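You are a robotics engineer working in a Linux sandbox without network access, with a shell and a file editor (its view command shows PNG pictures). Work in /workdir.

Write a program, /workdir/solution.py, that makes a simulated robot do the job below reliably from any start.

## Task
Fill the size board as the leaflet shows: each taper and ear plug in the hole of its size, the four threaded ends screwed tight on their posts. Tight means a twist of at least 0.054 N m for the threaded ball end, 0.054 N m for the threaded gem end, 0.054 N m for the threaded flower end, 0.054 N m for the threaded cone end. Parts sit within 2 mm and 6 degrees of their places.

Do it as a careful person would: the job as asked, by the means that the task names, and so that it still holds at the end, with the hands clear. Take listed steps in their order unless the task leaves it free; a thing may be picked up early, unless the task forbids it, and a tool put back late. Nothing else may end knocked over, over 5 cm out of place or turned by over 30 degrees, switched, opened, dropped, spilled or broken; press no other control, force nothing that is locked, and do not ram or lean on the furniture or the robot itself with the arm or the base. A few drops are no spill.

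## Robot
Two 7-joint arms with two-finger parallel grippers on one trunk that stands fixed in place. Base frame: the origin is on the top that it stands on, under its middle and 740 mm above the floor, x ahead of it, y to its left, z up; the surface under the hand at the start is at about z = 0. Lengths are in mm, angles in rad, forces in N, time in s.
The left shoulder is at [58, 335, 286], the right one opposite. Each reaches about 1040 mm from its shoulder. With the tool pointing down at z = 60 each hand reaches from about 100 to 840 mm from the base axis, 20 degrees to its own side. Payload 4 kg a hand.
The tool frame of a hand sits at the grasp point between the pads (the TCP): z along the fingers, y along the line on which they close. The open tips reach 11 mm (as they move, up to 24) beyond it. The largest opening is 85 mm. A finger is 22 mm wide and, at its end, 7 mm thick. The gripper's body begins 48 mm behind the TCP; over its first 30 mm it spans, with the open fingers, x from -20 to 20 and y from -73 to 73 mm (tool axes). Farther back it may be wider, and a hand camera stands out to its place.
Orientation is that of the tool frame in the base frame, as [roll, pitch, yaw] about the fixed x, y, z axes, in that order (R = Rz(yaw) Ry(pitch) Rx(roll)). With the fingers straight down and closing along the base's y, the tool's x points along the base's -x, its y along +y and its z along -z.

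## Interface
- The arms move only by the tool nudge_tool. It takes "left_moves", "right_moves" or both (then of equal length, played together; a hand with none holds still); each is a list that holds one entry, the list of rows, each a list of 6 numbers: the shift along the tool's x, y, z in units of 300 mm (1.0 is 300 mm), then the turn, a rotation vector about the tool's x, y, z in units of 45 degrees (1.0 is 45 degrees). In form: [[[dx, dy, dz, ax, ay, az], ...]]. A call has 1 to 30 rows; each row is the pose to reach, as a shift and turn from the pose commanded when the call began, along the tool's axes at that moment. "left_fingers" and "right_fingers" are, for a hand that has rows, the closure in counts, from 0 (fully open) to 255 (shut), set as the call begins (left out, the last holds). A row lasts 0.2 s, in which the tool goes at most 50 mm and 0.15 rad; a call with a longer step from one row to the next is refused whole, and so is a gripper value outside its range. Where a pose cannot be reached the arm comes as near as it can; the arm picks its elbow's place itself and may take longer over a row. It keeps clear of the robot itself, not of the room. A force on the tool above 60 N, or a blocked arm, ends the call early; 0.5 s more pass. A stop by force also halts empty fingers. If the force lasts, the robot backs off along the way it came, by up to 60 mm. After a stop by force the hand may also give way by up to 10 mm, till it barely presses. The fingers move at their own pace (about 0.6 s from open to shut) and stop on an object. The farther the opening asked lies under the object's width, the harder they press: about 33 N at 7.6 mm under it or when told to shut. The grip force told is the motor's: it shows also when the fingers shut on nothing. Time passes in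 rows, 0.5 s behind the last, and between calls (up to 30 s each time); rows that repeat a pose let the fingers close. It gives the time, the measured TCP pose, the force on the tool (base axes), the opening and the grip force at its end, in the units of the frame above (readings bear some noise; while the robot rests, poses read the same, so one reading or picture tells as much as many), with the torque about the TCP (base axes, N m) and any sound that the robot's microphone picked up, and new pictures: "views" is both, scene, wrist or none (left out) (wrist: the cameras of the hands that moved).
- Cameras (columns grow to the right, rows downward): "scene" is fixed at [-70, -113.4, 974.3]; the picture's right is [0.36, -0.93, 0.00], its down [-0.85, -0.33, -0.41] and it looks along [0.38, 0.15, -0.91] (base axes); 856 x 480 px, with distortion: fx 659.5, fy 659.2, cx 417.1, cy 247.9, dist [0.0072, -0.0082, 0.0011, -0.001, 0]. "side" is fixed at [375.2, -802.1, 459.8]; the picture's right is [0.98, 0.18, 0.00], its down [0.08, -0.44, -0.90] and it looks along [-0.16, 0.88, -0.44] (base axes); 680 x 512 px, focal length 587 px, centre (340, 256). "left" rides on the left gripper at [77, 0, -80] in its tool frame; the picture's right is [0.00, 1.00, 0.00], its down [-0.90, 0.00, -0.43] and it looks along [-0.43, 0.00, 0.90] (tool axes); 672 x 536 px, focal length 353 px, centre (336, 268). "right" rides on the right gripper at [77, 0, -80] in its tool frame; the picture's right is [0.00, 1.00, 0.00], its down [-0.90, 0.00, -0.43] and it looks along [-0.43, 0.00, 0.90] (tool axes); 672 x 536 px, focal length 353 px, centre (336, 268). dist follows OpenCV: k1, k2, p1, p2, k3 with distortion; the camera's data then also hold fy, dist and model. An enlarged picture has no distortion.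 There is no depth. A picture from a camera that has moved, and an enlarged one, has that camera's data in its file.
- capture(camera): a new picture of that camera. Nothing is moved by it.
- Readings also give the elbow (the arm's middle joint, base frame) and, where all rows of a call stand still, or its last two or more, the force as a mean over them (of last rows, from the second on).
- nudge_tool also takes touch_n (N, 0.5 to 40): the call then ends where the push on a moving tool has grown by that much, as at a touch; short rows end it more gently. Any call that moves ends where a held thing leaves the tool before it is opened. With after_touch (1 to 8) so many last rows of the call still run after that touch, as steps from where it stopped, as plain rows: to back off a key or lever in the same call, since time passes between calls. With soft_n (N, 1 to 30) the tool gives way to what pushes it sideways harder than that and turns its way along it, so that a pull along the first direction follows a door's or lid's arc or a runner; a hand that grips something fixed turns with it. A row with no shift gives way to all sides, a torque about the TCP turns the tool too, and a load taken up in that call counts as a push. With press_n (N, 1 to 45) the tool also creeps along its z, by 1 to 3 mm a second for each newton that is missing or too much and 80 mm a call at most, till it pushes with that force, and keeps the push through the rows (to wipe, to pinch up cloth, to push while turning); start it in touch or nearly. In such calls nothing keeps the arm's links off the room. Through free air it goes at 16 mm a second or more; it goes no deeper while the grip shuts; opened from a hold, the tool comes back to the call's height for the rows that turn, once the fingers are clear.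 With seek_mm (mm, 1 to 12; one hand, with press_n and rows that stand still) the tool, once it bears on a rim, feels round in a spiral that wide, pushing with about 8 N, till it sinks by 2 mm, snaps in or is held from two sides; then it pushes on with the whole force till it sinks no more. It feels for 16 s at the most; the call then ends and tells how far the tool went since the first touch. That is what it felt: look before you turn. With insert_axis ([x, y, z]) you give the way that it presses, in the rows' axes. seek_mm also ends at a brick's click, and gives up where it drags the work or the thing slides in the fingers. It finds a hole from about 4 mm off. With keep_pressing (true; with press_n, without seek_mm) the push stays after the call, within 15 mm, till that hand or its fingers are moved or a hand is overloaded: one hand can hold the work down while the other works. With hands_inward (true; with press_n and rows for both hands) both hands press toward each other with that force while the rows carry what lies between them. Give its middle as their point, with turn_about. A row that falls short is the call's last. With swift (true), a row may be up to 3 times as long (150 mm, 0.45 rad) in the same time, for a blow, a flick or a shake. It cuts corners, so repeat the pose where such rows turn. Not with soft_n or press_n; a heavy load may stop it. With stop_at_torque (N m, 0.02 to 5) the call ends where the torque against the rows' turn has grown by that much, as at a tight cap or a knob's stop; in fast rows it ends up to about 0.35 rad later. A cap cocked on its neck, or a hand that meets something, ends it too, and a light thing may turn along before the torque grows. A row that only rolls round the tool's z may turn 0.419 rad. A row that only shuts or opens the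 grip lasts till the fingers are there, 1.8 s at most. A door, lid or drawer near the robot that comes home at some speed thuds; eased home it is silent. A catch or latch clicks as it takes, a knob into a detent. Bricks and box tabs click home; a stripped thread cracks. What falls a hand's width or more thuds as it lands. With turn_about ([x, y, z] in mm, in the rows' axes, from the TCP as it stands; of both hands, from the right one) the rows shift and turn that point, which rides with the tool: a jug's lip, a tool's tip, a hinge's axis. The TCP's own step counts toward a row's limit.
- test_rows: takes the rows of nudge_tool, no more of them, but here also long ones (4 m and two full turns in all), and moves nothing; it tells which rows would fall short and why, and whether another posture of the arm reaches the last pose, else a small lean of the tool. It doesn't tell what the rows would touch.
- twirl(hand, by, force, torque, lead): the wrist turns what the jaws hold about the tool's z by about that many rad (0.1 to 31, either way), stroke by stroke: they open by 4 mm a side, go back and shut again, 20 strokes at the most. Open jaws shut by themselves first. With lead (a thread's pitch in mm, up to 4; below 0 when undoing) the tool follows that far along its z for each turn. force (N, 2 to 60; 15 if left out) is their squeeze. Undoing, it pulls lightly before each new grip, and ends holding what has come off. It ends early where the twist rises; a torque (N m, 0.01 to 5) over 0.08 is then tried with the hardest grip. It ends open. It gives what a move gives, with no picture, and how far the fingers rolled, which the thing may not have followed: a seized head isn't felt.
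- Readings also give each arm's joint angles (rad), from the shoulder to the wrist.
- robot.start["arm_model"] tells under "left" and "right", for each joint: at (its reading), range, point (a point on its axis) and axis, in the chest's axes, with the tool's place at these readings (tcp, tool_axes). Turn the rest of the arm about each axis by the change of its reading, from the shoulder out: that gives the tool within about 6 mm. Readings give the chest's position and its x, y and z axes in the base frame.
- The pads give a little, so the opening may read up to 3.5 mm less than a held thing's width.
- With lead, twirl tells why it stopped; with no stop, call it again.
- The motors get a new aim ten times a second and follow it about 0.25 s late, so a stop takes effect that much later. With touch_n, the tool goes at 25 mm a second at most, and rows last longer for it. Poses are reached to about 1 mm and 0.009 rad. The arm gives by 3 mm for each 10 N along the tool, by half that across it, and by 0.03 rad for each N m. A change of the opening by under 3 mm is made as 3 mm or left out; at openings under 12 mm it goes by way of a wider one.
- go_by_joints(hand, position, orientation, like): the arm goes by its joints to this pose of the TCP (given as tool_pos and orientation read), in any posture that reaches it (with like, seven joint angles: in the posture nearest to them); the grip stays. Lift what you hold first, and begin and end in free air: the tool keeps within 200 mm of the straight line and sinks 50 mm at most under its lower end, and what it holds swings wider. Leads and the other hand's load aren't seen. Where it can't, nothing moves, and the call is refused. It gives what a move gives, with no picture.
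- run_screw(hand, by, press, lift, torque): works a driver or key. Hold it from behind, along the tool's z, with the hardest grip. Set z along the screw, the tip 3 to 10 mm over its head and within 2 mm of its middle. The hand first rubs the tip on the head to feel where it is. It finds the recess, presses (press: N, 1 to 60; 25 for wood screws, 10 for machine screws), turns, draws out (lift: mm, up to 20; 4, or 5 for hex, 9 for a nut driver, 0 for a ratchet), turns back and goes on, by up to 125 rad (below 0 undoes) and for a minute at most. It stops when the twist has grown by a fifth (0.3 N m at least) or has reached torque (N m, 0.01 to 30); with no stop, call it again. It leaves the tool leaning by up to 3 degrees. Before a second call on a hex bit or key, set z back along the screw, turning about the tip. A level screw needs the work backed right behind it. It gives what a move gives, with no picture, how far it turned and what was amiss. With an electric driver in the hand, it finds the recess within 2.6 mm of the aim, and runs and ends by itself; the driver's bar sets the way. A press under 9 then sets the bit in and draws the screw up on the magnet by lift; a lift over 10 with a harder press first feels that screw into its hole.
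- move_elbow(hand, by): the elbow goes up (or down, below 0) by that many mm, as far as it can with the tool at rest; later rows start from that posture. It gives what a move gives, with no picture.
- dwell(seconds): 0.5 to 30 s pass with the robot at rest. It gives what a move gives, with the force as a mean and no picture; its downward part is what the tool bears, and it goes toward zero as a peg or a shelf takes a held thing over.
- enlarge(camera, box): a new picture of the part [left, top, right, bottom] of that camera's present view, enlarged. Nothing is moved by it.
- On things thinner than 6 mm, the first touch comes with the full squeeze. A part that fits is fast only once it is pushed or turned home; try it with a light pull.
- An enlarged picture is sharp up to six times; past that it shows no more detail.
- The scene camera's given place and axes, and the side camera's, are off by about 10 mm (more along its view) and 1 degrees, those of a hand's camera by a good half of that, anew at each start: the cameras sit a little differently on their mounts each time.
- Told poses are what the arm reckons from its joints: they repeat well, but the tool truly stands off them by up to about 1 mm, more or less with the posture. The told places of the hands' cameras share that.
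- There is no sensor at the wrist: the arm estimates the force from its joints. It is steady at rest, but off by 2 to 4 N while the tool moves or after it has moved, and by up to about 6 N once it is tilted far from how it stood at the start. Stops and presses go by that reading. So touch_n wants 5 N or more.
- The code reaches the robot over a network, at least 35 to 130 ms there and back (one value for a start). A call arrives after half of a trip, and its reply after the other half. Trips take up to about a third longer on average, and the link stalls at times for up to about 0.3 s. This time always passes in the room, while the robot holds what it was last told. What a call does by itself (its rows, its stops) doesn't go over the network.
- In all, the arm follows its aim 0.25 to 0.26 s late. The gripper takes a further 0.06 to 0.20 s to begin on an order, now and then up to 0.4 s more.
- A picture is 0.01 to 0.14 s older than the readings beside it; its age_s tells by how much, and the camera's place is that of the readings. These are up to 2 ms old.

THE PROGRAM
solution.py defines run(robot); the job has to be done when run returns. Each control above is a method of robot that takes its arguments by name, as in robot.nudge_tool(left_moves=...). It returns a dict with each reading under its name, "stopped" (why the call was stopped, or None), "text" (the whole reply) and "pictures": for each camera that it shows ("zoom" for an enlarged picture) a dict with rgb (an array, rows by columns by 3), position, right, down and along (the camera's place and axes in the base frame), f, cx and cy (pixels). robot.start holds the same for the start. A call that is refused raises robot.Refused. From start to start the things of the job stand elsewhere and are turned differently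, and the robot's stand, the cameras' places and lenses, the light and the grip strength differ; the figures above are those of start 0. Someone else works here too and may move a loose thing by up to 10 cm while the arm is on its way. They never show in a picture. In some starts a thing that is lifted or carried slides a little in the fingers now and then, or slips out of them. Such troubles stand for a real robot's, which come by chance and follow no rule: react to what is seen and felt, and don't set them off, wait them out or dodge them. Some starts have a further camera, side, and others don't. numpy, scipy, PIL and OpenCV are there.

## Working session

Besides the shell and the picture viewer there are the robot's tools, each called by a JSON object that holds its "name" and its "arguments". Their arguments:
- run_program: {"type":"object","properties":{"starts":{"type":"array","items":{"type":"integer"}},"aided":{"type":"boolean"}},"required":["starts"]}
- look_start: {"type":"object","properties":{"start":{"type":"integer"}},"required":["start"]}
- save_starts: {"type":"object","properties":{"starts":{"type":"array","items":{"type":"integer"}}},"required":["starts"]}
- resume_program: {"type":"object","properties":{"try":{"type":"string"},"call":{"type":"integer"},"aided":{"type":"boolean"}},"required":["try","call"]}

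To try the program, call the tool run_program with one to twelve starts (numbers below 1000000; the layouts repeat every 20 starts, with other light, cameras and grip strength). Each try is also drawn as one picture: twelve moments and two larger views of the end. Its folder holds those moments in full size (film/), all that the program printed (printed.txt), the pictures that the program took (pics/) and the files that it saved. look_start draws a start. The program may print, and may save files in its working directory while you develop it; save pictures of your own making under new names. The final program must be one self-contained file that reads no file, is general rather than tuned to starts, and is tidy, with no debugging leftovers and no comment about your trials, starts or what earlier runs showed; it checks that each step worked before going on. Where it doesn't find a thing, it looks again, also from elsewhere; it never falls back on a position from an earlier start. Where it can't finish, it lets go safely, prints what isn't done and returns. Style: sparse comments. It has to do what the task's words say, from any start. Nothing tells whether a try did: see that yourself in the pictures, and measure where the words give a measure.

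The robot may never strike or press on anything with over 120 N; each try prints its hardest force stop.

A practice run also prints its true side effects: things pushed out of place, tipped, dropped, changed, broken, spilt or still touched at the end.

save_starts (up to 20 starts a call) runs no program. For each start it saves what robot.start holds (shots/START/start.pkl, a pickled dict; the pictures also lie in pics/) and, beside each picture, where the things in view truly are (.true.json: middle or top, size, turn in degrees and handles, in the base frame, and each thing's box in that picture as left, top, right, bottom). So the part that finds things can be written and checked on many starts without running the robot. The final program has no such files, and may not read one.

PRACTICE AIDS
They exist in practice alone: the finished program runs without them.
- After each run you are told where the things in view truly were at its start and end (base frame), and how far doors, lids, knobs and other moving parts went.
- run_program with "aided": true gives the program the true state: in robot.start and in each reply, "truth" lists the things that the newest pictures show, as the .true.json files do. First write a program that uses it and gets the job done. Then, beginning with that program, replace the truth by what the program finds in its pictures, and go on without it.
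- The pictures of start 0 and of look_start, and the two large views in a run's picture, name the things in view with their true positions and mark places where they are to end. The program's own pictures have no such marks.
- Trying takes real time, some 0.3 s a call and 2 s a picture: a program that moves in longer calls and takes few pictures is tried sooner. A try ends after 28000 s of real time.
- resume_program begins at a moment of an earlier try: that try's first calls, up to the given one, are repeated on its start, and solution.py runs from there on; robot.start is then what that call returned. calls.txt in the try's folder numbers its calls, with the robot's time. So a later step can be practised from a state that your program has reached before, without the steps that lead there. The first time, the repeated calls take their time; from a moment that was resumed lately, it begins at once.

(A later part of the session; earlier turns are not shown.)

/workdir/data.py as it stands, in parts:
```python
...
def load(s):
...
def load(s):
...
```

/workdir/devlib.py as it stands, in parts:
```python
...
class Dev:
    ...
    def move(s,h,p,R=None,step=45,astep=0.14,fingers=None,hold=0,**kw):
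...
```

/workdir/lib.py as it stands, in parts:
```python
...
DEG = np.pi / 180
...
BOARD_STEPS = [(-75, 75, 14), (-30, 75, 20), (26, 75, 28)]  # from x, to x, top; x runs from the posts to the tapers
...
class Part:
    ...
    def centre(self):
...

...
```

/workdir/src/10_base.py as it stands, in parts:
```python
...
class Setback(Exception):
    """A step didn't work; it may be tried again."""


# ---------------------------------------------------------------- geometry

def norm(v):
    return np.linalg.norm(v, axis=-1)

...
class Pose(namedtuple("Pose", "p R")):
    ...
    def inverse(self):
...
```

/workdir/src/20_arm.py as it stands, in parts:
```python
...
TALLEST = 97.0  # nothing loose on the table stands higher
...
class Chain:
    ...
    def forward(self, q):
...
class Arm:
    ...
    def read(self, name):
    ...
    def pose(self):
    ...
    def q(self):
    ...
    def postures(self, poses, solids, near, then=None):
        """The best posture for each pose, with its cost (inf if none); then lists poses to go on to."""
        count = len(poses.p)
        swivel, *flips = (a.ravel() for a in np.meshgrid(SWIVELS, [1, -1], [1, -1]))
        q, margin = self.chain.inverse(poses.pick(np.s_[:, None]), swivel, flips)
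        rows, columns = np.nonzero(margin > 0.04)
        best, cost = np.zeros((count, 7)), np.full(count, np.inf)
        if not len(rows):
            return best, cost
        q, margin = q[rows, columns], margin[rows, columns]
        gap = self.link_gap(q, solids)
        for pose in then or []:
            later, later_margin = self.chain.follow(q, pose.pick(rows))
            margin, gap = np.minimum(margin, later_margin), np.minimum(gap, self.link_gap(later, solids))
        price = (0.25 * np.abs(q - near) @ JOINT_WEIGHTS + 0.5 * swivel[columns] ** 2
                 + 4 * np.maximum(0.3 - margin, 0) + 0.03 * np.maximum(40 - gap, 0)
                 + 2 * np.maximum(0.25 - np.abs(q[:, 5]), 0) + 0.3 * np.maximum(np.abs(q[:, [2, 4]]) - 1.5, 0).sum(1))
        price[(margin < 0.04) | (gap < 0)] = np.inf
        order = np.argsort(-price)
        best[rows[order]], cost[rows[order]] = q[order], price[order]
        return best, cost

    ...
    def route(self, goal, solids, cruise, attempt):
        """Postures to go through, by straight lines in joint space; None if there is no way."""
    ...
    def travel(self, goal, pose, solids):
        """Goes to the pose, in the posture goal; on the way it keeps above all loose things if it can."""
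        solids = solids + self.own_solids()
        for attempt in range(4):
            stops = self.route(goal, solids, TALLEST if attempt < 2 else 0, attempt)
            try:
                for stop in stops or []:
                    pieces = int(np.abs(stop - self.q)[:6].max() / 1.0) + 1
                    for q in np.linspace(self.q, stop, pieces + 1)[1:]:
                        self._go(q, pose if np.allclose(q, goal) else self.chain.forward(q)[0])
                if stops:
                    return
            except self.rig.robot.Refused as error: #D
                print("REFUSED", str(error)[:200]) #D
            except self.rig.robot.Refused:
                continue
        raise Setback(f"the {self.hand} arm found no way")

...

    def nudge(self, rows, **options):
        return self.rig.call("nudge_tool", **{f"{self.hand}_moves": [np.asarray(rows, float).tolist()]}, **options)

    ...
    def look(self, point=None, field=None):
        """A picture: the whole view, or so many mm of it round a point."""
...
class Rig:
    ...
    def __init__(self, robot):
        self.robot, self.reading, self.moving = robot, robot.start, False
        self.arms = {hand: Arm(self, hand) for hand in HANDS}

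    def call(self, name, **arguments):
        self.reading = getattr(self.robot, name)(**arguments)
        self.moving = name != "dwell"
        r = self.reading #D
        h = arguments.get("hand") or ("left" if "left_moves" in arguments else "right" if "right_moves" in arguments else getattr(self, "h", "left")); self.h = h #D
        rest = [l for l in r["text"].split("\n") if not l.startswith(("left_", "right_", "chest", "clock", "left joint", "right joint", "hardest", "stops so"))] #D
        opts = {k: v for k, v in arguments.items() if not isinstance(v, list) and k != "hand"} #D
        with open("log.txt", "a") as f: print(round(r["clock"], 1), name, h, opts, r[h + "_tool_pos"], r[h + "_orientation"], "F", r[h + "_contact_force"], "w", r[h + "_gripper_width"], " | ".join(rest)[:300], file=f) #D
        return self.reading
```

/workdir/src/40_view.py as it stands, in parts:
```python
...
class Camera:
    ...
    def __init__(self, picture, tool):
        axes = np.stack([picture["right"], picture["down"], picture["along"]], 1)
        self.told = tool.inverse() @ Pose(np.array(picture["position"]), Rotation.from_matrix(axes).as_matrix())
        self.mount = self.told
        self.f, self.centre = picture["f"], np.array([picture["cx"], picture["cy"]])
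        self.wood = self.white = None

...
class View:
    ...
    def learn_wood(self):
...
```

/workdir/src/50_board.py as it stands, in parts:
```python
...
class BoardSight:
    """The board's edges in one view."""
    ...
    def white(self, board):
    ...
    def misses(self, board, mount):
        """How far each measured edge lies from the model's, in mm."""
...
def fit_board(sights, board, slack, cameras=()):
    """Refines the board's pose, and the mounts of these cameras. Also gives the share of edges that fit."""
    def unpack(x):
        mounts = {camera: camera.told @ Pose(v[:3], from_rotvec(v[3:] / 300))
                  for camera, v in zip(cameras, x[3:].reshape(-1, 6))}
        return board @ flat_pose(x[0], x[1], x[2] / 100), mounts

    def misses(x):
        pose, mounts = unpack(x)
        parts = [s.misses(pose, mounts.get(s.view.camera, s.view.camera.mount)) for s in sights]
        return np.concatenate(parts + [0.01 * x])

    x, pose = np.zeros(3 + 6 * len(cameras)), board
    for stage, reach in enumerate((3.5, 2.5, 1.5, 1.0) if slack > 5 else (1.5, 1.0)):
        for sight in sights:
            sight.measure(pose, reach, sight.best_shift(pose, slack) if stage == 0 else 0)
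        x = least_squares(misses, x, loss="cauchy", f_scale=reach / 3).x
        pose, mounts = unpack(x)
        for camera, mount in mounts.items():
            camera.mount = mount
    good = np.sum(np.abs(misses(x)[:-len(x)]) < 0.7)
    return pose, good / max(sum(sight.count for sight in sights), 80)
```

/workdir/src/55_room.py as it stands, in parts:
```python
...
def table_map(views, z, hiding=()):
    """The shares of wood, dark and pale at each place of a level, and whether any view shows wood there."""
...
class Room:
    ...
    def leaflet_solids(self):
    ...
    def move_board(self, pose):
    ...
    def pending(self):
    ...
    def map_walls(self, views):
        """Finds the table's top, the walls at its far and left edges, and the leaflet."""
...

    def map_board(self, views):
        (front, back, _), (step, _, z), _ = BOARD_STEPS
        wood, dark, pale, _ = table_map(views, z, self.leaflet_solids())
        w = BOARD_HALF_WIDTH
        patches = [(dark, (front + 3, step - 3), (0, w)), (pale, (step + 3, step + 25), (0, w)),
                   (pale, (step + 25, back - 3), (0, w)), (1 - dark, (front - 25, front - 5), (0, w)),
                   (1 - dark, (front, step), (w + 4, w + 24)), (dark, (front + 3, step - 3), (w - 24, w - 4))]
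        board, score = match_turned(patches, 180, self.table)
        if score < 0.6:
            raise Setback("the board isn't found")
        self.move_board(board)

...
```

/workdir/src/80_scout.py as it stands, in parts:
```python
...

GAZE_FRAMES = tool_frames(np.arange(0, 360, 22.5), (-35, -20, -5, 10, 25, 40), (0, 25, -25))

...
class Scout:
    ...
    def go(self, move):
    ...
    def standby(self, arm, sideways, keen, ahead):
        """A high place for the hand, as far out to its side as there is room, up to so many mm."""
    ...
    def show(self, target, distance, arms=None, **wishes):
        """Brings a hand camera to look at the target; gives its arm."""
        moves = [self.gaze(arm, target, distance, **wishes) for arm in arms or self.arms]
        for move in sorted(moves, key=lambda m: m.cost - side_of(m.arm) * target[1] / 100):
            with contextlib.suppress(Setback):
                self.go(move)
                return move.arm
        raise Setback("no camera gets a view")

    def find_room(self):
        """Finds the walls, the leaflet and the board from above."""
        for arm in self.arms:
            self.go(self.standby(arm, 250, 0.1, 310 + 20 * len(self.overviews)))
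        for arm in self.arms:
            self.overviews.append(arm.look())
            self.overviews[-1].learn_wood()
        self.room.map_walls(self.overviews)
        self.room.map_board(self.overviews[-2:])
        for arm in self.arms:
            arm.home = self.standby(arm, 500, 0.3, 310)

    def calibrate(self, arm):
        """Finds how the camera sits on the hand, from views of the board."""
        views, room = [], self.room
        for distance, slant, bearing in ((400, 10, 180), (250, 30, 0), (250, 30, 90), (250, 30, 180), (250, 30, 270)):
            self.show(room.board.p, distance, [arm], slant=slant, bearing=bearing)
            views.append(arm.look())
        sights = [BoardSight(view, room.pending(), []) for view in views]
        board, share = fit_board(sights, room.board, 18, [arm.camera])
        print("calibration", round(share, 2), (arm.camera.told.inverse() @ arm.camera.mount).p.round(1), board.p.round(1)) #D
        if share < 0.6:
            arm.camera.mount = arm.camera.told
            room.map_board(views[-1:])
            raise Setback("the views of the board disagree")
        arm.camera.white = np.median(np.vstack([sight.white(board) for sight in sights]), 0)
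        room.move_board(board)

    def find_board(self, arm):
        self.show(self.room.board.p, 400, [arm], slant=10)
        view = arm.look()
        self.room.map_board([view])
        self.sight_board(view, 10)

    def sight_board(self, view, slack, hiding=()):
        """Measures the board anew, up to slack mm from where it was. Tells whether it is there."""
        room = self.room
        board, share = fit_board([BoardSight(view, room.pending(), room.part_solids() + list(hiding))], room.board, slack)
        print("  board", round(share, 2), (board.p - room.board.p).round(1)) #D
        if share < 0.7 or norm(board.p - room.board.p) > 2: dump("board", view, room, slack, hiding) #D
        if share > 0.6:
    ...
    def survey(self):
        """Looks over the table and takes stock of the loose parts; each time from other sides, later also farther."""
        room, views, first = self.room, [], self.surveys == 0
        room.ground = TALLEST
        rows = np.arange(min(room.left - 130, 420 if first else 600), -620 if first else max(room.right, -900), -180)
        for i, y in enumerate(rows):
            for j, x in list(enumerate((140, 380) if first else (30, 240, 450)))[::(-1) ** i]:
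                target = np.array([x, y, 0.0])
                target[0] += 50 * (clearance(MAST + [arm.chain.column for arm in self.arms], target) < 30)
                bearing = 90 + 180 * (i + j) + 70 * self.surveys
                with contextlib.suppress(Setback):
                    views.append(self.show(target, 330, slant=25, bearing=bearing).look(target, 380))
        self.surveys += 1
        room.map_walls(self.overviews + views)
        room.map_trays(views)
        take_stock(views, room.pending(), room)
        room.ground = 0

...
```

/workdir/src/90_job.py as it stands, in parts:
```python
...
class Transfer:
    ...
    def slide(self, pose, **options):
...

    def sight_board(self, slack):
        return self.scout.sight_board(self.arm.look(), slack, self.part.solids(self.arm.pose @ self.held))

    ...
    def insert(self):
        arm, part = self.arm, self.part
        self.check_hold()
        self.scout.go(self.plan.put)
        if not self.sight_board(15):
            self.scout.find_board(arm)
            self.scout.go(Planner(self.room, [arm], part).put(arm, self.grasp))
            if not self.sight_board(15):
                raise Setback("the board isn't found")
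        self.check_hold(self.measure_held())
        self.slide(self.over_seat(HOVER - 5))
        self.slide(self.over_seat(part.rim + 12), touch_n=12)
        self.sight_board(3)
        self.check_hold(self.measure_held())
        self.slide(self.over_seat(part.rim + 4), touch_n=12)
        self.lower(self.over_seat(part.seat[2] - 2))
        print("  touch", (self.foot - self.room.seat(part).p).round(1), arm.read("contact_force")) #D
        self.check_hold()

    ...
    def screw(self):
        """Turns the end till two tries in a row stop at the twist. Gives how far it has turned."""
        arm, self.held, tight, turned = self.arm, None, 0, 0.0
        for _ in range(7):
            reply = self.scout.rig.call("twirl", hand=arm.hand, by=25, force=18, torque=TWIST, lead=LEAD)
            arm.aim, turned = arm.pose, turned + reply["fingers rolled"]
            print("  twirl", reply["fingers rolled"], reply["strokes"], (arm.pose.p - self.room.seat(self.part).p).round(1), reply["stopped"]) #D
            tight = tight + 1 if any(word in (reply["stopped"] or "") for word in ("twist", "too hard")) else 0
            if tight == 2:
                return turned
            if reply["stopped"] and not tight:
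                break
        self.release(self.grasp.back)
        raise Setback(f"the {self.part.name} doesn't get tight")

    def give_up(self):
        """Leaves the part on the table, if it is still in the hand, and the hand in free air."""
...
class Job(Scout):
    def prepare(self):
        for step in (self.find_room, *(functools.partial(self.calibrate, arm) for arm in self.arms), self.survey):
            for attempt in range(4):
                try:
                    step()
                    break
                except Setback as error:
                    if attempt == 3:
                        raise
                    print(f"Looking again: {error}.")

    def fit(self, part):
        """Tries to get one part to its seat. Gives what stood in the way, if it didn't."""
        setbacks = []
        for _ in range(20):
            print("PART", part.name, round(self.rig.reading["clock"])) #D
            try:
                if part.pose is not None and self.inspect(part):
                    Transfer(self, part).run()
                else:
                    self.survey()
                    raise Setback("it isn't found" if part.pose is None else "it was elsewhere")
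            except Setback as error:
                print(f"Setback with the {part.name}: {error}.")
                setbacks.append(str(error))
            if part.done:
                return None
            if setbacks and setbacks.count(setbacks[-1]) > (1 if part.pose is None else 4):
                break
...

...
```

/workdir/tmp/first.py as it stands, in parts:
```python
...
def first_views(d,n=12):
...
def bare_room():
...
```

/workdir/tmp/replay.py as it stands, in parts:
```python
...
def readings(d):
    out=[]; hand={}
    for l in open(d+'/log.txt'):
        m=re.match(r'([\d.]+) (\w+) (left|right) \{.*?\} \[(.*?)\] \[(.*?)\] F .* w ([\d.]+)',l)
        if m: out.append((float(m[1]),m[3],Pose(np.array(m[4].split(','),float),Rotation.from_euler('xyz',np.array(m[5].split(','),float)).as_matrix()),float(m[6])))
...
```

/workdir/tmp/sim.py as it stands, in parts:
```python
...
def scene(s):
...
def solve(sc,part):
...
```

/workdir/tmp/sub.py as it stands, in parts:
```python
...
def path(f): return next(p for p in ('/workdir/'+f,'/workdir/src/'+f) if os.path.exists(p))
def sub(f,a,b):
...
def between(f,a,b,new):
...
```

{"name": "resume_program", "arguments": {"try": "024_start1094", "call": 1270}}

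```text
start 1094: the program ran to its end; ended at 3148 s after 6 calls; force stops 0; side effects: none; picture: runs/025_start1094/film.png
truly, at the start (base frame, mm): stretching taper middle [268.0, 238.0, 37.0], turned -92.0 degrees; stone ear plug middle [229.0, -328.0, 19.0], turned 90.0 degrees; stretching taper middle [317.0, 259.0, 38.0], turned -92.0 degrees; stone ear plug middle [198.0, -235.0, 8.0], turned -90.0 degrees; stretching taper middle [267.0, 193.0, 40.0], turned -92.0 degrees; stone ear plug middle [432.0, -70.0, 10.0], turned -24.0 degrees; stretching taper middle [314.0, 170.0, 41.0], turned -92.0 degrees; stone ear plug middle [303.0, -392.0, 10.0], turned 105.0 degrees; stretching taper middle [146.0, 14.0, 39.0], turned -165.0 degrees; stone ear plug middle [48.0, -168.0, 10.0], turned 153.0 degrees; threaded ball end middle [135.0, -147.0, 7.0], turned 176.0 degrees; threaded gem end middle [201.0, -186.0, 7.0], turned -74.0 degrees; threaded flower end middle [243.0, -252.0, 16.0], turned -64.0 degrees; threaded cone end middle [139.0, -335.0, 6.0], turned 131.0 degrees; pompom keyring middle [649.0, -360.0, 309.0], turned -94.0 degrees; pompom keyring middle [649.0, -450.0, 309.0], turned -89.0 degrees
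truly, at the end (base frame, mm): stretching taper middle [356.0, 54.0, 47.0], turned -105.0 degrees; stone ear plug middle [309.0, 54.0, 24.0], turned 27.0 degrees; stretching taper middle [356.0, 12.0, 48.0], turned -138.0 degrees; stone ear plug middle [220.0, 176.0, 8.0], turned 158.0 degrees; stretching taper middle [356.0, -31.0, 50.0], turned -26.0 degrees; stone ear plug middle [309.0, -31.0, 24.0], turned -64.0 degrees; stretching taper middle [356.0, -73.0, 51.0], turned -147.0 degrees; stone ear plug middle [309.0, -72.0, 24.0], turned -57.0 degrees; stretching taper middle [356.0, -114.0, 53.0], turned -124.0 degrees; stone ear plug middle [167.0, -239.0, 11.0], turned -139.0 degrees; threaded ball end middle [250.0, 44.0, 37.0], turned -2.0 degrees; threaded gem end middle [201.0, -186.0, 7.0], turned -74.0 degrees; threaded flower end middle [243.0, -252.0, 16.0], turned -64.0 degrees; threaded cone end middle [139.0, -335.0, 6.0], turned 131.0 degrees; size board middle [305.0, -31.0, 14.0], turned -90.0 degrees; taper rack middle [292.0, 215.0, 8.0], turned -92.0 degrees
2996.2 [250.1, 44.5, 53.6] [3.138, 0.01, -2.101] [-1.541, -0.778, -2.299, 1.925, -0.817, 0.812, -2.402] [34.9, -31.9, 581.9] [-2.5, -1.4, 8.5] 14.0 None None None
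[-0.38, -0.098, 0.031, 1.653, 0.005, 1.588, -2.73] [19.9, 320.1, 704.9]
3022.8 [249.6, 44.5, 54.4] [-3.14, 0.005, -1.853] [-1.515, -0.799, -2.253, 1.92, -0.841, 0.841, -2.135] [27.0, -26.9, 576.0] [-0.1, -0.1, -0.4] 21.6 2.897 3 None
3047.4 [249.9, 44.0, 53.7] [-3.135, 0.004, -1.594] [-1.466, -0.841, -2.164, 1.92, -0.909, 0.894, -1.819] [11.0, -16.0, 562.1] [-1.6, -0.3, -0.1] 21.6 2.897 3 None
3071.9 [250.1, 44.3, 53.2] [-3.134, -0.005, -1.323] [-1.431, -0.883, -2.096, 1.913, -0.955, 0.948, -1.515] [-1.0, -7.0, 548.9] [0.3, -1.9, 0.1] 21.6 2.897 3 None
3096.4 [249.9, 44.6, 52.5] [-3.141, -0.004, -1.067] [-1.417, -0.909, -2.056, 1.908, -0.986, 0.986, -1.234] [-5.9, -1.1, 539.9] [-0.1, -1.3, -1.0] 21.6 2.897 3 None
3121.5 [250.1, 44.6, 51.9] [-3.14, -0.002, -0.815] [-1.408, -0.923, -2.033, 1.911, -1.009, 1.002, -0.962] [-9.1, 2.0, 534.9] [0.7, -1.3, -0.5] 21.6 2.897 3 None
3147.9 [250.2, 44.4, 51.7] [-3.138, 0.005, -0.567] [-1.428, -0.902, -2.068, 1.916, -0.993, 0.974, -0.723] [-1.9, -2.1, 542.0] [0.8, -2.0, -0.6] 21.6 2.897 3 None
```

```bash
cd /workdir; cat tmp/sim.py | head -80; cat tmp/sub.py; grep -n -A14 "isn't where" runs/024_start1115/trace.txt | tail -32 | cut -c1-150; grep -n "check" runs/024_start1115/trace.txt | tail -24 | tr '\n' ';'
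```

```text
import sys,os; sys.path.insert(0,'/workdir')
os.environ['OMP_NUM_THREADS']='1'; os.environ['OPENBLAS_NUM_THREADS']='1'
from data import *
import lib
class Fake:
    class Refused(Exception): pass
def setq(sc,arm,q):
    r=sc.rig.reading; t=arm.chain.forward(q)[0]; h=arm.hand
    r[h+'_joint angles']=q; r[h+'_tool_pos']=t.p; r[h+'_orientation']=Rotation.from_matrix(t.R).as_euler('xyz')
def scene(s):
    f=f'/workdir/tmp/room_{s}.pkl'
    if not os.path.exists(f):
        D=load(s); room=D['room']; take_stock(D['survey'],room.parts,room); room.ground=0
        room.right=MAP_Y[room.table.any(1)][0]
        pickle.dump((room,[(p.pose,p.floor) for p in room.parts]),open(f,'wb'))
    room,poses=pickle.load(open(f,'rb')); room.parts=leaflet_parts()
    for p,(a,b) in zip(room.parts,poses): p.pose,p.floor=a,b
    rb=Fake(); rb.start=pickle.load(open(f'/workdir/shots/{s}/start.pkl','rb')); sc=Scout(rb); sc.room=room
    for arm in sc.arms: arm.home=sc.standby(arm,500,0.3,310)
    for arm in sc.arms: setq(sc,arm,arm.home.q)
    return sc
def travel(sc,move):
    arm=move.arm; setq(sc,arm.other,arm.other.home.q); solids=sc.room.solids()+arm.own_solids()
    for a in range(4):
        st=arm.route(move.q,solids,TALLEST if a<2 else 0,a)
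        if st:
            z=max(arm.chain.forward(np.linspace(u,v,8))[0].p[:,2].max() for u,v in zip([arm.q]+st,st)); setq(sc,arm,move.q); return a,z
    raise Setback('no way')
def solve(sc,part):
    room=sc.room; out=[]
    for k in range(8):
        try:
            t=time.time()
            moves=[sc.gaze(a,part.centre,220,38) for a in sc.arms]; m=min(moves,key=lambda m:m.cost-side_of(m.arm)*part.centre[1]/100)
            if np.isfinite(m.cost): setq(sc,m.arm,m.q)
            plan=Planner(room,sc.arms,part).plan(); arm,g=plan.pick.arm,plan.grasp
            tag=f'{arm.hand[0]}:{g.goal}({plan.cost-GOALS[g.goal]:.0f})'
            part.failures.append((g.goal,plan.pick.pose.R)); part.tries+=1
            sc.rig.reading[arm.hand+'_gripper_width']=plan.opening
            out.append(tag); a1,_=travel(sc,plan.pick)
            goal=plan.pick.pose.shifted(g.back*plan.pick.pose.axis); held=goal.inverse()@part.pose
            up=goal.shifted((max(part.floor-part.pose.p[2],0)+4)*EZ-30*goal.axis); setq(sc,arm,arm.chain.follow(arm.q,up)[0])
            sp=part.spheres(); arm.load=np.c_[held.apply(sp[:,:3]),sp[:,3]+2]; old=part.pose; part.pose=None
            sc.rig.reading[arm.hand+'_gripper_width']=g.width
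            try: a2,z=travel(sc,plan.put)
            except Setback: part.pose=old; raise Setback('no way loaded')
            finally: arm.load=arm.load[:0]
            out[-1]+=('' if a1+a2==0 else f'[try{a1}{a2}]')+(f'[z{z:.0f}]' if z>260 else '')+(f'[{time.time()-t:.0f}s]' if time.time()-t>15 else '')
            part.failures.clear()
            if g.goal=='board': part.done=True; part.pose=room.seat(part); return out,True
            pl=plan.put.pose.shifted(-30*EZ)@g.hold.inverse()
            tilt=0 if g.goal=='standing' else abs(g.pitch)
            if g.goal=='aside': tilt=part.rests[1:][np.abs(part.rests[1:]-tilt).argmin()]
            part.pose,part.floor=part.resting(pl.apply(part.middle)*[1,1,0],tilt,np.arctan2(pl.axis[1],pl.axis[0])),0
        except Setback as e:
            out.append('!'+str(e)[:14])
            if 'no grasp' in str(e): break
    return out,False
def scatter(sc,part,rng):
    room=sc.room; solids=[x._replace(half=x.half-[5,5,0]) if x.half.max()>200 else x for x in room.solids(part)[1:]]+MAST+[a.chain.column for a in sc.arms]
    while 1:
        c=np.r_[room.board.p[:2]+rng.normal(0,1,2)*[110,170],0]; h=rng.uniform(0,6.28); tilt=rng.choice(part.rests,p=None if part.family!='taper' else [.1,.9])
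        roll=(rng.uniform(0,200) if rng.random()<.6 else 0)+400*(os.environ.get('ROLL')=='1') if .3<tilt<2 else 0; best=None
        for d in np.arange(0,roll+.1,.5):
            pl=c+d*turn(EZ,h)[:,1]; fl=float(room.floor(pl)); pl[2]=fl
            pose=part.resting(pl,tilt,h)
            if part.family=='taper' and tilt: pose,fl=room.settle(part,pl,h)
            if best and fl>best[1]: break
            if clearance(solids,pose.apply(part.cloud[::3]),0,5).min()<-.3 or not room.on_table(pl): break
            best=(pose,fl)
        if os.environ.get('ROLL')=='1' and (d>=roll-1 or not room.on_table(pl)): continue
        if best: part.pose,part.floor=best; return
if __name__=='__main__':
  mode=sys.argv[1]
  if mode=='start':
    for s in map(int,sys.argv[2:]):
        sc=scene(s)
        for part in sc.room.parts:
            if part.pose is None: print(s,part.name,'none'); continue
            c,t=part.centre.round(),round(part.tilt/DEG); out,ok=solve(sc,part)
import os
def path(f): return next(p for p in ('/workdir/'+f,'/workdir/src/'+f) if os.path.exists(p))
def sub(f,a,b):
    f=path(f); t=open(f).read(); assert t.count(a)==1,(t.count(a),a[:70]); open(f,'w').write(t.replace(a,b))
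def between(f,a,b,new):
    f=path(f); t=open(f).read(); i=t.index(a); j=t.index(b,i) if b else len(t); open(f,'w').write(t[:i]+new+t[j:])
--
366:Setback with the threaded cone end: the threaded cone end isn't where it was.
367-PART threaded cone end 4752
368-  seen 3 0.69 [ 277.6 -188.9   16.1] 89 9
369-  plan right standing angle 54 pitch 20 open 28 cost 22.8 [ 430. -317.   57.]
370-  near 0.82 [ 0.4  0.  -0. ]
371-  grip 13.7 14.1 [-0.1 -0.1  0.4]
372-  held [0.51, 0.5] [ 0.5  0.  -0.3] [ 0.   1.9 -0. ] w 13.7
373-  held [0.48, 0.49] [-0.2 -0.   0.1] [-0.1 -2.3  0. ] w 13.7
374-  dump 24 held
375-  down [ 0.7  0.4 -1.2] [-0.4 -1.6  7.3]
376-PART threaded cone end 4805
377-  seen 2 0.93 [ 430.5 -328.7   10.8] 0 0
378-  plan right board angle 0 pitch 0 open 28 cost 2.2 [249.  -5. 126.]
379-  near 0.91 [-0.   0.2 -0. ]
380-  grip 13.7 14.1 [-0.  -0.  -0.2]
--
416:Setback with the 20 mm taper: the 20 mm taper isn't where it was.
417-PART 20 mm taper 5005
418-  seen 2 0.73 [153.4 -18.6   7.7] 90 0.0
419-  plan left standing angle 55 pitch 8 open 34 cost 21.1 [136. 110.  80.]
420-  near 0.84 [-0.1 -0.2 -0. ]
421-  grip 19.9 19.8 [ 0.4 -0.1  0. ]
422-  held [0.81, 0.81] [ 0.1 -0.  -1.2] [0. 2. 0.] w 19.9
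423-  held [0.79, 0.79] [ 1.1  0.1 -1.5] [-0.   2.8  0.1] w 19.9
424-  down [ 0.3 -0.  -1.1] [-0.1  0.8  1.5]
425-PART 20 mm taper 5061
426-  seen 2 0.81 [129.9 120.9  39. ] 0 0
427-  plan right board angle 0 pitch 0 open 34 cost 2.7 [355. -14. 145.]
428-  near 0.63 [ 0.3 -0.8  0. ]
429-  grip 19.9 19.8 [0.3 0.2 0.4]
430-  held [0.66, 0.65] [-0.6  0.  -0.2] [-0.1 -0.6 -0. ] w 19.9
211:  check 14 mm ear plug 0.93 0.93;252:  check 16 mm ear plug 0.94 0.94;278:  check 18 mm ear plug 0.93 0.93;293:  check 20 mm ear plug 0.83 0.83;393:  check 12 mm taper 0.86 0.86;395:  check 14 mm taper 0.6 0.65;397:  check 16 mm taper 0.86 0.87;399:  check 18 mm taper 0.66 0.74;401:  check 12 mm ear plug 0.89 0.89;403:  check 14 mm ear plug 0.89 0.89;405:  check 16 mm ear plug 0.89 0.89;407:  check 18 mm ear plug 0.88 0.88;409:  check 20 mm ear plug 0.87 0.87;438:  check 20 mm taper 0.72 0.74;441:  check 12 mm taper 0.86 0.86;443:  check 14 mm taper 0.81 0.81;445:  check 16 mm taper 0.87 0.87;447:  check 18 mm taper 0.64 0.72;449:  check 20 mm taper 0.79 0.82;451:  check 12 mm ear plug 0.89 0.89;453:  check 14 mm ear plug 0.89 0.89;455:  check 16 mm ear plug 0.89 0.89;457:  check 18 mm ear plug 0.88 0.88;459:  check 20 mm ear plug 0.88 0.88;
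```

```bash
cd /workdir; grep -v -E "^  (dump|board 0\.9|board 1|held|grip|check|touch|press|down|twirl)" runs/024_start1115/trace.txt | grep -A3 -E "PART 20 mm taper" | cut -c1-130 | head -60; for s in 1026 1048 1073 1115 1136; do grep -h "^Setback" runs/024_start$s/trace.txt | grep -v -E "dropped for|elsewhere" | cut -c1-110 | sed "s/^/$s /"; done
```

```text
PART 20 mm taper 714
  seen 2 0.83 [184.1 402.8  38.9] 0 0
  plan right standing angle 10 pitch 0 open 34 cost 17.3 [162. 149.  82.]
  near 0.76 [ 0.1 -0.5 -0. ]
--
PART 20 mm taper 758
Setback with the 20 mm taper: it was elsewhere.
PART 20 mm taper 972
  seen 3 0.75 [206.9 347.6   9.4] 91 0.0
  plan left standing angle 46 pitch 8 open 34 cost 21.1 [430. 437.  58.]
  near 0.83 [ 1.7 -0.5 -0. ]
PART 20 mm taper 1070
  seen 2 0.82 [430.4 452.4  38.5] 0 0
  plan left board angle 0 pitch 0 open 34 cost 2.0 [355. -14. 145.]
  near 0.67 [-0.1  0.9 -0. ]
--
PART 20 mm taper 1105
Setback with the 20 mm taper: it isn't found.
PART 20 mm taper 1278
Setback with the 20 mm taper: it was elsewhere.
PART 20 mm taper 1500
Setback with the 20 mm taper: it was elsewhere.
PART 20 mm taper 1755
  seen 3 0.43 [499.3 402.8   6.3] 90 0.0
  plan left lying angle 95 pitch 90 open 34 cost 24.4 [400. 435.  58.]
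  near 0.86 [-1.7 -1.5 -0. ]
PART 20 mm taper 1858
  seen 3 0.57 [407.4 407.3   5.1] 91 0.0
  plan left standing angle 41 pitch 8 open 34 cost 21.8 [430. 433.  57.]
  near 0.81 [-2.1 16.9  0. ]
--
PART 20 mm taper 1903
  seen 3 0.52 [407.3 407.4   4.9] 91 0.0
  plan left standing angle 41 pitch 8 open 34 cost 26.9 [430. 433.  57.]
  near 0.87 [-2.2  4.2 -0. ]
PART 20 mm taper 1972
  seen 2 0.8 [430.6 446.4  38.9] 0 0
  plan left board angle 0 pitch 0 open 34 cost 2.0 [355. -14. 145.]
  near 0.68 [-0.3  1.1 -0. ]
--
PART 20 mm taper 2017
Setback with the 20 mm taper: it was elsewhere.
PART 20 mm taper 2212
  seen 3 0.58 [267.8  -9.   23.9] 92 0.0
  plan right lying angle 92 pitch 90 open 34 cost 28.5 [160. 150.  60.]
  near 0.78 [-1.6  0.6  0. ]
--
PART 20 mm taper 2281
Setback with the 20 mm taper: it was elsewhere.
PART 12 mm ear plug 2479
  seen 3 0.63 [155.1  -7.8  10.1] 0 0
--
PART 20 mm taper 4980
  seen 2 0.76 [153.4 -18.5   7.7] 90 0.0
  plan left standing angle 55 pitch 8 open 34 cost 16.9 [136. 110.  80.]
  near 0.86 [-3.6  6.1 -0. ]
--
PART 20 mm taper 5005
  seen 2 0.73 [153.4 -18.6   7.7] 90 0.0
  plan left standing angle 55 pitch 8 open 34 cost 21.1 [136. 110.  80.]
1026 Setback with the 14 mm ear plug: the right arm found no way.
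1026 Setback with the threaded cone end: the threaded cone end doesn't go in.
1026 Setback with the threaded cone end: the threaded cone end isn't where it was.
1048 Setback with the 12 mm taper: the right arm found no way.
1048 Setback with the 12 mm taper: the right arm found no way.
1048 Setback with the 12 mm taper: the right arm found no way.
1048 Setback with the 18 mm taper: the 18 mm taper isn't where it was.
1073 Setback with the threaded ball end: stopped (left hand): the held thing left the tool; the commanded pose is n
1073 Setback with the threaded cone end: stopped (left hand): the held thing left the tool; the commanded pose is n
1115 Setback with the 20 mm taper: the 20 mm taper slipped out.
1115 Setback with the 20 mm taper: stopped (left hand): the held thing left the tool; the commanded pose is now the
1115 Setback with the 20 mm taper: it isn't found.
1115 Setback with the 20 mm taper: the 20 mm taper isn't where it was.
1115 Setback with the 20 mm taper: stopped (right hand): the held thing left the tool; the commanded pose is now th
1115 Setback with the threaded ball end: stopped (left hand): the held thing left the tool; the commanded pose is n
1115 Setback with the threaded cone end: the threaded cone end isn't where it was.
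1115 Setback with the 20 mm taper: the 20 mm taper isn't where it was.
1136 Setback with the 12 mm taper: stopped (left hand): the held thing left the tool; the commanded pose is now the
1136 Setback with the 12 mm taper: the left arm found no way.
1136 Setback with the 20 mm ear plug: stopped (right hand): the held thing left the tool; the commanded pose is now
1136 Setback with the threaded cone end: stopped (left hand): the held thing left the tool; the commanded pose is n
1136 Setback with the threaded cone end: stopped (right hand): the held thing left the tool; the commanded pose is 
```

```bash
cd /workdir; grep -oh "stopped[^|]*" runs/024_start1001/log.txt runs/024_start11*/log.txt runs/023*/log.txt | sed -E 's/[0-9.]+/N/g; s/left|right/H/g' | cut -c1-130 | sort | uniq -c | sort -rn | head -14; grep -m3 -n "above\|blocked" runs/024_start1001/log.txt | cut -c1-380; python3 - <<'E'
import pickle
s=pickle.load(open('/workdir/shots/14/start.pkl','rb')); print([k for k in s])
E
```

```text
    165 stopped in row N (H hand): the force on the tool changed by as much as was asked; the commanded pose now lies on the row's line, a
     84 stopped: the twist at the wrist rose to the torque asked for
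     77 stopped (H hand): the force on the tool passed its limit at N N (the readings are from after the stop); the commanded pose is now 
     29 stopped (H hand): the arm was blocked (forearm on something outside); the commanded pose is now the measured one
     13 stopped (H hand): the held thing H the tool; the commanded pose is now the measured one
     12 stopped (H hand): the held thing H the tool; the commanded pose is now the measured oneN
     10 stopped (H hand): the arm was blocked; the commanded pose is now the measured one
      2 stopped in row N (H hand): it sank and bears again, or is held from two sides; the commanded pose is now the measured one
      1 stopped in row N (H hand): the held thing H the tool; the commanded pose is now the measured oneN
      1 stopped in row N (H hand): the held thing H the tool; the commanded pose is now the measured one
      1 stopped (H hand): the arm was blocked (hand on something outside); the commanded pose is now the measured one
77:360.7 go_by_joints left {} [222.4, 448.6, 212.5] [3.047, 0.126, 0.243] F [-0.3, 2.8, 0.6] w 85.1 the left forearm leant on something, up to 47 N | stopped (left hand): the arm was blocked (forearm on something outside); the commanded pose is now the measured one
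335:1520.7 go_by_joints left {} [242.2, 442.5, 363.0] [3.026, -0.073, -0.419] F [0.2, 1.2, -1.1] w 85.1 the left forearm leant on something, up to 67 N | stopped (left hand): the arm was blocked (forearm on something outside); the commanded pose is now the measured one
404:1806.3 go_by_joints left {} [382.2, 318.2, 202.1] [2.675, -0.475, -0.855] F [0.3, 1.4, 0.1] w 85.1 the left forearm leant on something, up to 29 N | stopped (left hand): the arm was blocked; the commanded pose is now the measured one
['stopped', 'text', 'clock', 'left_tool_pos', 'left_orientation', 'left_contact_force', 'left_torque', 'left_gripper_width', 'left_gripper_force', 'left_joint angles', 'left_elbow', 'right_tool_pos', 'right_orientation', 'right_contact_force', 'right_torque', 'right_gripper_width', 'right_gripper_force', 'right_joint angles', 'right_elbow', 'chest position', 'chest axes', 'pictures', 'arm_model']
```

```bash
cd /workdir; cp -r src bak/src_024; python3 - <<'E'
import sys; sys.path.insert(0,'tmp')
from sub import *
sub('10_base.py','''    """A step didn't work; it may be tried again."""
''','''    """A step didn't work; it may be tried again."""


class Halt(Exception):
    """It isn't safe, or of any use, to go on."""
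''')
sub('20_arm.py','''                 + 2 * np.maximum(0.25 - np.abs(q[:, 5]), 0) + 0.3 * np.maximum(np.abs(q[:, [2, 4]]) - 1.5, 0).sum(1))
''','''                 + 2 * np.maximum(0.25 - np.abs(q[:, 5]), 0))
        price += np.maximum(np.abs(q[:, [2, 4]]) - 1.3, 0) @ [1.5, 0.8]  # twisted so far, the arm lets its elbow wander
''')
between('20_arm.py','''                        self._go(q, pose if np.allclose''','''    def nudge(''','''                        self._go(q, pose if np.allclose(q, goal) else self.chain.forward(q)[0], attempt > 1)
                if stops:
                    return
            except self.rig.robot.Refused as error: #D
                print("REFUSED", str(error)[:200]) #D
            except self.rig.robot.Refused:
                continue
        raise Setback(f"the {self.hand} arm found no way")

    def _go(self, q, pose, insist):
        """One leg of a route. With insist, a stretch that is refused by the joints is made in short straight steps."""
        orientation = Rotation.from_matrix(pose.R).as_euler("xyz")
        for steps_left in range(5 * insist, -1, -1):
            try:
                stopped = self.rig.call("go_by_joints", hand=self.hand, position=pose.p.tolist(),
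                                        orientation=orientation.tolist(), like=q.tolist())["stopped"]
                self.aim = self.pose if stopped else pose
                break
            except self.rig.robot.Refused:
                if not steps_left:
                    raise
            share = 0.25 / max(np.abs(q - self.q).max(), 0.25)
            print("  STEP", round(share, 2)) #D
            stopped = self.slide(pose if share == 1 else self.chain.forward(self.q + share * (q - self.q))[0], touch_n=15)
            if stopped or share == 1:
                break
        if stopped:
            raise Setback(stopped)

''')
sub('20_arm.py','''        self.robot, self.reading, self.moving = robot, robot.start, False
''','''        self.robot, self.reading, self.moving, self.knocks = robot, robot.start, False, 0
''')
sub('20_arm.py','''        self.moving = name != "dwell"
''','''        self.moving = name != "dwell"
        self.knocks += any(word in (self.reading["stopped"] or "") for word in ("limit", "blocked"))
''')
sub('50_board.py','''Also gives the share of edges that fit."""''','''Also gives the least share of a view's edges that fit."""''')
sub('50_board.py','''    good = np.sum(np.abs(misses(x)[:-len(x)]) < 0.7)
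    return pose, good / max(sum(sight.count for sight in sights), 80)''','''    return pose, min(np.sum(np.abs(s.misses(pose, s.view.camera.mount)) < 0.7) / max(s.count, 80) for s in sights)''')
sub('55_room.py','''    def map_board(self, views):
        (front, back, _), (step, _, z), _ = BOARD_STEPS
        wood, dark, pale, _ = table_map(views, z, self.leaflet_solids())''','''    def map_board(self, view):
        (front, back, _), (step, _, z), _ = BOARD_STEPS
        _, dark, pale, _ = table_map([view], z, self.leaflet_solids())''')
sub('80_scout.py','''GAZE_FRAMES = tool''','''MOST_KNOCKS, MOST_SECONDS = 4, 10000
GAZE_FRAMES = tool''')
sub('80_scout.py','''        """Brings a hand camera to look at the target; gives its arm."""
''','''        """Brings a hand camera to look at the target; gives its arm."""
        if self.rig.knocks >= MOST_KNOCKS:
            raise Halt("the arms keep meeting things that aren't seen")
        if self.rig.reading["clock"] > MOST_SECONDS:
            raise Halt("the job takes too long")
''')
between('80_scout.py','''    def find_room(self):''','''    def sight_board(''','''    def find_room(self):
        """Finds the walls and the leaflet from above, each time from another place."""
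        ahead = (310, 350, 270, 390)[len(self.overviews) // 2]
        for arm in self.arms:
            self.go(self.standby(arm, 250, 0.1, ahead))
        for arm in self.arms:
            self.overviews.append(arm.look())
            self.overviews[-1].learn_wood()
        self.room.map_walls(self.overviews)
        for arm in self.arms:
            arm.home = self.standby(arm, 500, 0.3, 310)

    def find_board(self, arms=None):
        """Looks for the board where it was last, then along the table. Gives a view with the board in its middle."""
        room = self.room
        targets = [np.array([x, y, 0.0]) for x in (room.leaflet.p[0] - 150, 180) for y in (0, 220, -220)]
        for target in targets if room.board is None else [room.board.p] + targets:
            with contextlib.suppress(Setback):
                for _ in range(2):
                    view = self.show(target, 420, arms, slant=10, bearing=180).look()
                    room.map_board(view)
                    if norm((room.board.p - target) * [2, 1, 0]) < 140:
                        return view
                    target = room.board.p
        raise Setback("the board isn't found")

    def calibrate(self, arm):
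        """Finds how the camera sits on the hand, from views of the board."""
        room, camera, views = self.room, arm.camera, [self.find_board([arm])]
        for bearing in np.arange(0, 360, 90) + 20 * camera.calibrations:
            views.append(self.show(room.board.p, 250, [arm], slant=30, bearing=bearing).look())
        camera.calibrations += 1
        sights = [BoardSight(view, room.pending(), []) for view in views]
        board, share = fit_board(sights, room.board, 40, [camera])
        print("calibration", round(share, 2), (arm.camera.told.inverse() @ arm.camera.mount).p.round(1), board.p.round(1), (board.p - room.board.p).round()) #D
        if share < 0.7 or norm(camera.mount.p - camera.told.p) > 35:
            camera.mount = camera.told
            raise Setback("the views of the board disagree")
        camera.white = np.median(np.vstack([sight.white(board) for sight in sights]), 0)
        room.move_board(board)

    def review_board(self, arms=None):
        """Finds the board anew. If it shows nowhere clearly, it is taken to stand as before."""
        before = self.room.board
        with contextlib.suppress(Setback):
            if self.sight_board(self.find_board(arms), 15):
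                return
        self.room.move_board(before)

''')
sub('40_view.py','''        self.mount = self.told
''','''        self.mount, self.calibrations = self.told, 0
''')
sub('80_scout.py','''        room.ground = TALLEST
''','''        room.ground = TALLEST
        if not first:
            self.review_board()
''')
sub('90_job.py','''            self.scout.find_board(arm)
''','''            self.scout.review_board([arm])
''')
sub('90_job.py','''        except Setback:
            self.give_up()''','''        except (Setback, Halt):
            self.give_up()''')
sub('90_job.py','''    except Setback as error:
        print(f"Stopped''','''    except (Setback, Halt) as error:
        print(f"Stopped''')
sub('90_job.py','''        arm, self.held, tight, turned = self.arm, None, 0, 0.0
''','''        arm, self.held, tight, turned = self.arm, None, 0, 0.0
        start = arm.pose.p
''')
sub('90_job.py','''            if reply["stopped"] and not tight:
''','''            if reply["stopped"] and not tight or norm((arm.pose.p - start)[:2]) > 5:
''')
sub('90_job.py','''            tight = tight + 1''','''            print("  joints", arm.q, arm.read("elbow")) #D
            tight = tight + 1''')
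sub('90_job.py','for _ in range(20):','for _ in range(30):')
sub('90_job.py','(1 if part.pose is None else 4)','(1 if part.pose is None else 6)')
E
./build.sh debug; sed -n 80,110p tmp/sim.py; grep -n "map_board" tmp/*.py | cut -c1-60; python3 - <<'E'
import json,glob
for s in range(20):
    T=json.load(open(glob.glob(f'/workdir/shots/{s}/pics/*scene*.true.json')[0]))
    T=T if isinstance(T,list) else T.get('things',T)
    print(s,[(t['name'][:10],t.get('middle') or t.get('top')) for t in T if any(k in t['name'] for k in('board','leaflet'))])
E
```

```text
2005 lib.py
            c,t=part.centre.round(),round(part.tilt/DEG); out,ok=solve(sc,part)
            if not ok or len(out)>2+(t>100) or '[' in ''.join(out) or '!' in ''.join(out): print(s,part.name,c,t,' '.join(out),ok,flush=True)
  else:
    n=bad=0
    for seed in range(int(sys.argv[2]),int(sys.argv[3])):
        rng=np.random.default_rng(seed); s=rng.choice(sorted(DIRS)); sc=scene(s); k=rng.integers(14); part=sc.room.parts[k]
        for p in sc.room.parts[:k]: p.done=True; p.pose=sc.room.seat(p)
        scatter(sc,part,rng); c,t=part.centre.round(),round(part.tilt/DEG); b=sc.room.board.inverse().apply(c).round(); hd=round(np.degrees(np.arctan2(*part.pose.axis[1::-1])))
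        out,ok=solve(sc,part); n+=1; bad+=not ok
        if not ok or len(out)>4 or 'try' in ''.join(out) or '[z' in ''.join(out) or '!' in ''.join(out): print(seed,'L',s,part.name,c,'b',b[:2],t,hd,' '.join(out),ok,flush=True)
    print('n',n,'bad',bad)
tmp/replay.py:55:    room.map_walls(first[:2]); room.map_boa
tmp/t1.py:5:room=bare_room(); room.map_walls(V[:2]); room.ma
tmp/t_room.py:14:room.map_board(views); print(sh(room.board)
0 []
1 []
2 []
3 []
4 []
5 []
6 []
7 []
8 [('leaflet', None)]
9 []
10 []
11 [('size board', None), ('leaflet', None)]
12 [('leaflet', None)]
13 []
14 [('leaflet', None)]
15 []
16 []
17 [('leaflet', None)]
18 []
19 [('leaflet', None)]
```

```bash
cd /workdir; cat > tmp/t2.py <<'E'
import sys; sys.path.insert(0,'/workdir/tmp')
from first import *
for d in sorted(glob.glob('runs/02[34]_*')+glob.glob('runs/022_*')):
    V,cams=first_views(d,12)
    for v in V[:2]: v.learn_wood()
    room=bare_room(); room.map_walls(V[:2]); out=[d[5:],'leaflet',sh(room.leaflet)]
    if len(V)==12:
      for W in (V[2:7],V[7:12]):
        room.map_board(W[0]); b0=room.board
        S=[BoardSight(v,room.pending(),[]) for v in W]
        b,q=fit_board(S,room.board,40,[W[0].camera]); c=W[0].camera; e=c.told.inverse()@c.mount
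        out+=[sh(b)[0],(b0.p-b.p)[:2].round(),round(q,2)]
    print(*out,flush=True)
E
python3 tmp/t2.py
```

```text
022_start17 leaflet ([485.0, -27.5], 0.0) [304.9, -79.8] [3. 2.] 0.96 [304.8, -79.4] [8. 2.] 0.97
022_start18 leaflet ([495.0, 125.0], 4.0) [304.7, 69.8] [ 0. -7.] 0.95 [304.5, 70.4] [-2.  2.] 0.96
022_start19 leaflet ([507.5, -22.5], 2.0) [305.0, -30.1] [-5. -2.] 0.96 [307.4, -31.1] [ 0. -1.] 0.84
022_start21 leaflet ([457.5, -115.0], 0.0) [305.8, -80.0] [ 4. -2.] 0.95 [304.8, -79.5] [ -5. -11.] 0.96
022_start27 leaflet ([415.0, 65.0], 9.0) [254.5, 70.0] [-5. 13.] 0.94 [255.5, 69.5] [5. 8.] 0.93
022_start28 leaflet ([467.5, 32.5], 0.0) [305.8, 70.4] [ 2. -0.] 0.96 [306.1, 70.5] [-4.  2.] 0.95
022_start33 leaflet ([502.5, 40.0], 4.0) [305.5, 68.4] [-6. -6.] 0.95 [305.6, 68.7] [-6.  1.] 0.94
022_start34 leaflet ([472.5, -72.5], 3.0) [303.8, -30.8] [-4. -4.] 0.96 [304.3, -31.1] [ 1. -1.] 0.94
023_start142 leaflet ([445.0, -17.5], 0.0) [305.0, -30.5] [-3. -2.] 0.94 [305.2, -31.3] [2. 4.] 0.9
023_start263 leaflet ([485.0, -60.0], -5.0) [303.8, -30.9] [-1.  6.] 0.97 [305.0, -31.3] [ 0. -4.] 0.96
023_start384 leaflet ([477.5, -55.0], 0.0) [305.7, -80.5] [-1. -2.] 0.95 [305.7, -80.5] [-6. -4.] 0.96
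023_start405 leaflet ([442.5, 87.5], 6.0) [304.6, 70.3] [3. 7.] 0.97 [304.6, 69.0] [ 8. -7.] 0.95
023_start529 leaflet ([420.0, 37.5], 12.0) [254.4, 20.3] [ 3. -0.] 0.96 [255.3, 19.8] [-3.  0.] 0.94
023_start650 leaflet ([492.5, 27.5], 2.0) [306.0, 70.1] [2. 2.] 0.96 [305.9, 70.9] [2. 4.] 0.95
023_start771 leaflet ([480.0, -110.0], 4.0) [304.2, -80.1] [ 1. -5.] 0.95 [304.0, -80.6] [ 6. -7.] 0.95
023_start892 leaflet ([475.0, -87.5], 5.0) [305.0, -30.9] [ 5. -7.] 0.95 [305.4, -30.9] [-0. -2.] 0.97
024_start1001 leaflet ([442.5, -135.0], 0.0) [304.6, -80.0] [10. -5.] 0.94 [303.1, -80.2] [ 2. 10.] 0.95
024_start1026 leaflet ([472.5, -57.5], -7.0) [303.7, -129.9] [-4. -0.] 0.95 [304.4, -129.4] [-2.  4.] 0.94
024_start1048 leaflet ([465.0, 35.0], -2.0) [306.1, 70.5] [1. 2.] 0.96 [305.6, 70.4] [ 2. -3.] 0.96
024_start1073 leaflet ([495.0, 40.0], 4.0) [306.1, 69.7] [-1. 10.] 0.94 [305.3, 70.4] [5. 5.] 0.95
024_start1094 leaflet ([475.0, -87.5], 4.0) [304.4, -30.3] [ 6. -2.] 0.95 [304.9, -30.8] [-2.  1.] 0.94
024_start1115 leaflet ([450.0, 120.0], -4.0) [304.0, 69.0] [-2. -1.] 0.95 [304.8, 69.0] [ 3. -1.] 0.95
024_start1136 leaflet ([442.5, 165.0], 0.0) [255.5, 119.4] [2. 3.] 0.94 [254.8, 119.1] [8. 1.] 0.92
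024_start1160 leaflet ([400.0, -2.5], 0.0)
```

```bash
cd /workdir; cat > tmp/t_post.py <<'E'
import sys; sys.path.insert(0,'/workdir/tmp')
import sim
from sim import *
lib.dump=lambda *a:None
Q=[]
_t=sim.travel
def tr(sc,move):
    r=_t(sc,move); Q.append(np.r_[move.q,move.pose.p]); return r
sim.travel=tr
for s in map(int,sys.argv[1:]):
    sc=scene(s); n=len(Q)
    for part in sc.room.parts:
        if part.pose is None: continue
        c,t=part.centre.round(),round(part.tilt/DEG); out,ok=solve(sc,part)
        if not ok or len(out)>2+(t>100) or '[' in ''.join(out) or '!' in ''.join(out): print(s,part.name,c,t,' '.join(out),ok,flush=True)
    q=np.array(Q[n:]); print(s,len(q),'q3>1.6:',(np.abs(q[:,2])>1.6).sum(),'q5>1.6:',(np.abs(q[:,4])>1.6).sum(), 'max q3',np.abs(q[:,2]).max().round(2),flush=True)
E
(timeout 500 python3 tmp/t_post.py 14 8 > tmp/a.txt 2>&1 &) ; timeout 500 python3 tmp/t_post.py 6 15; sleep 20; cat tmp/a.txt
```

```text
6 threaded gem end [ 182. -374.    8.] 0 l:standing(7)[try11][z448] l:board(1) True
6 38 q3>1.6: 0 q5>1.6: 0 max q3 0.72
14 14 mm ear plug [ 198. -237.    9.] 89 l:lying(6) l:standing(8) r:board(4) True
14 threaded gem end [ 202. -188.    8.] 86 l:standing(10)[try01] l:board(2) True
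14 38 q3>1.6: 0 q5>1.6: 0 max q3 0.53
8 14 mm taper [249. 334.  38.] 1 r:standing(6) r:board(1)[try20] True
8 36 q3>1.6: 0 q5>1.6: 0 max q3 1.26Traceback (most recent call last):
  File "/workdir/tmp/t_post.py", line 11, in <module>
    sc=scene(s); n=len(Q)
  File "/workdir/tmp/sim.py", line 13, in scene
    D=load(s); room=D['room']; take_stock(D['survey'],room.parts,room); room.ground=0
  File "/workdir/data.py", line 27, in load
    f=f'/workdir/tmp/cal_{s}.pkl'; D=_load(s); cams=[D['cal'][0].camera,D['cal'][-1].camera]
                                     ~~~~~^^^
  File "/workdir/data.py", line 6, in load
    D=pickle.load(open(DIRS[s]+'/data.pkl','rb'))
                       ~~~~^^^
KeyError: 15
```

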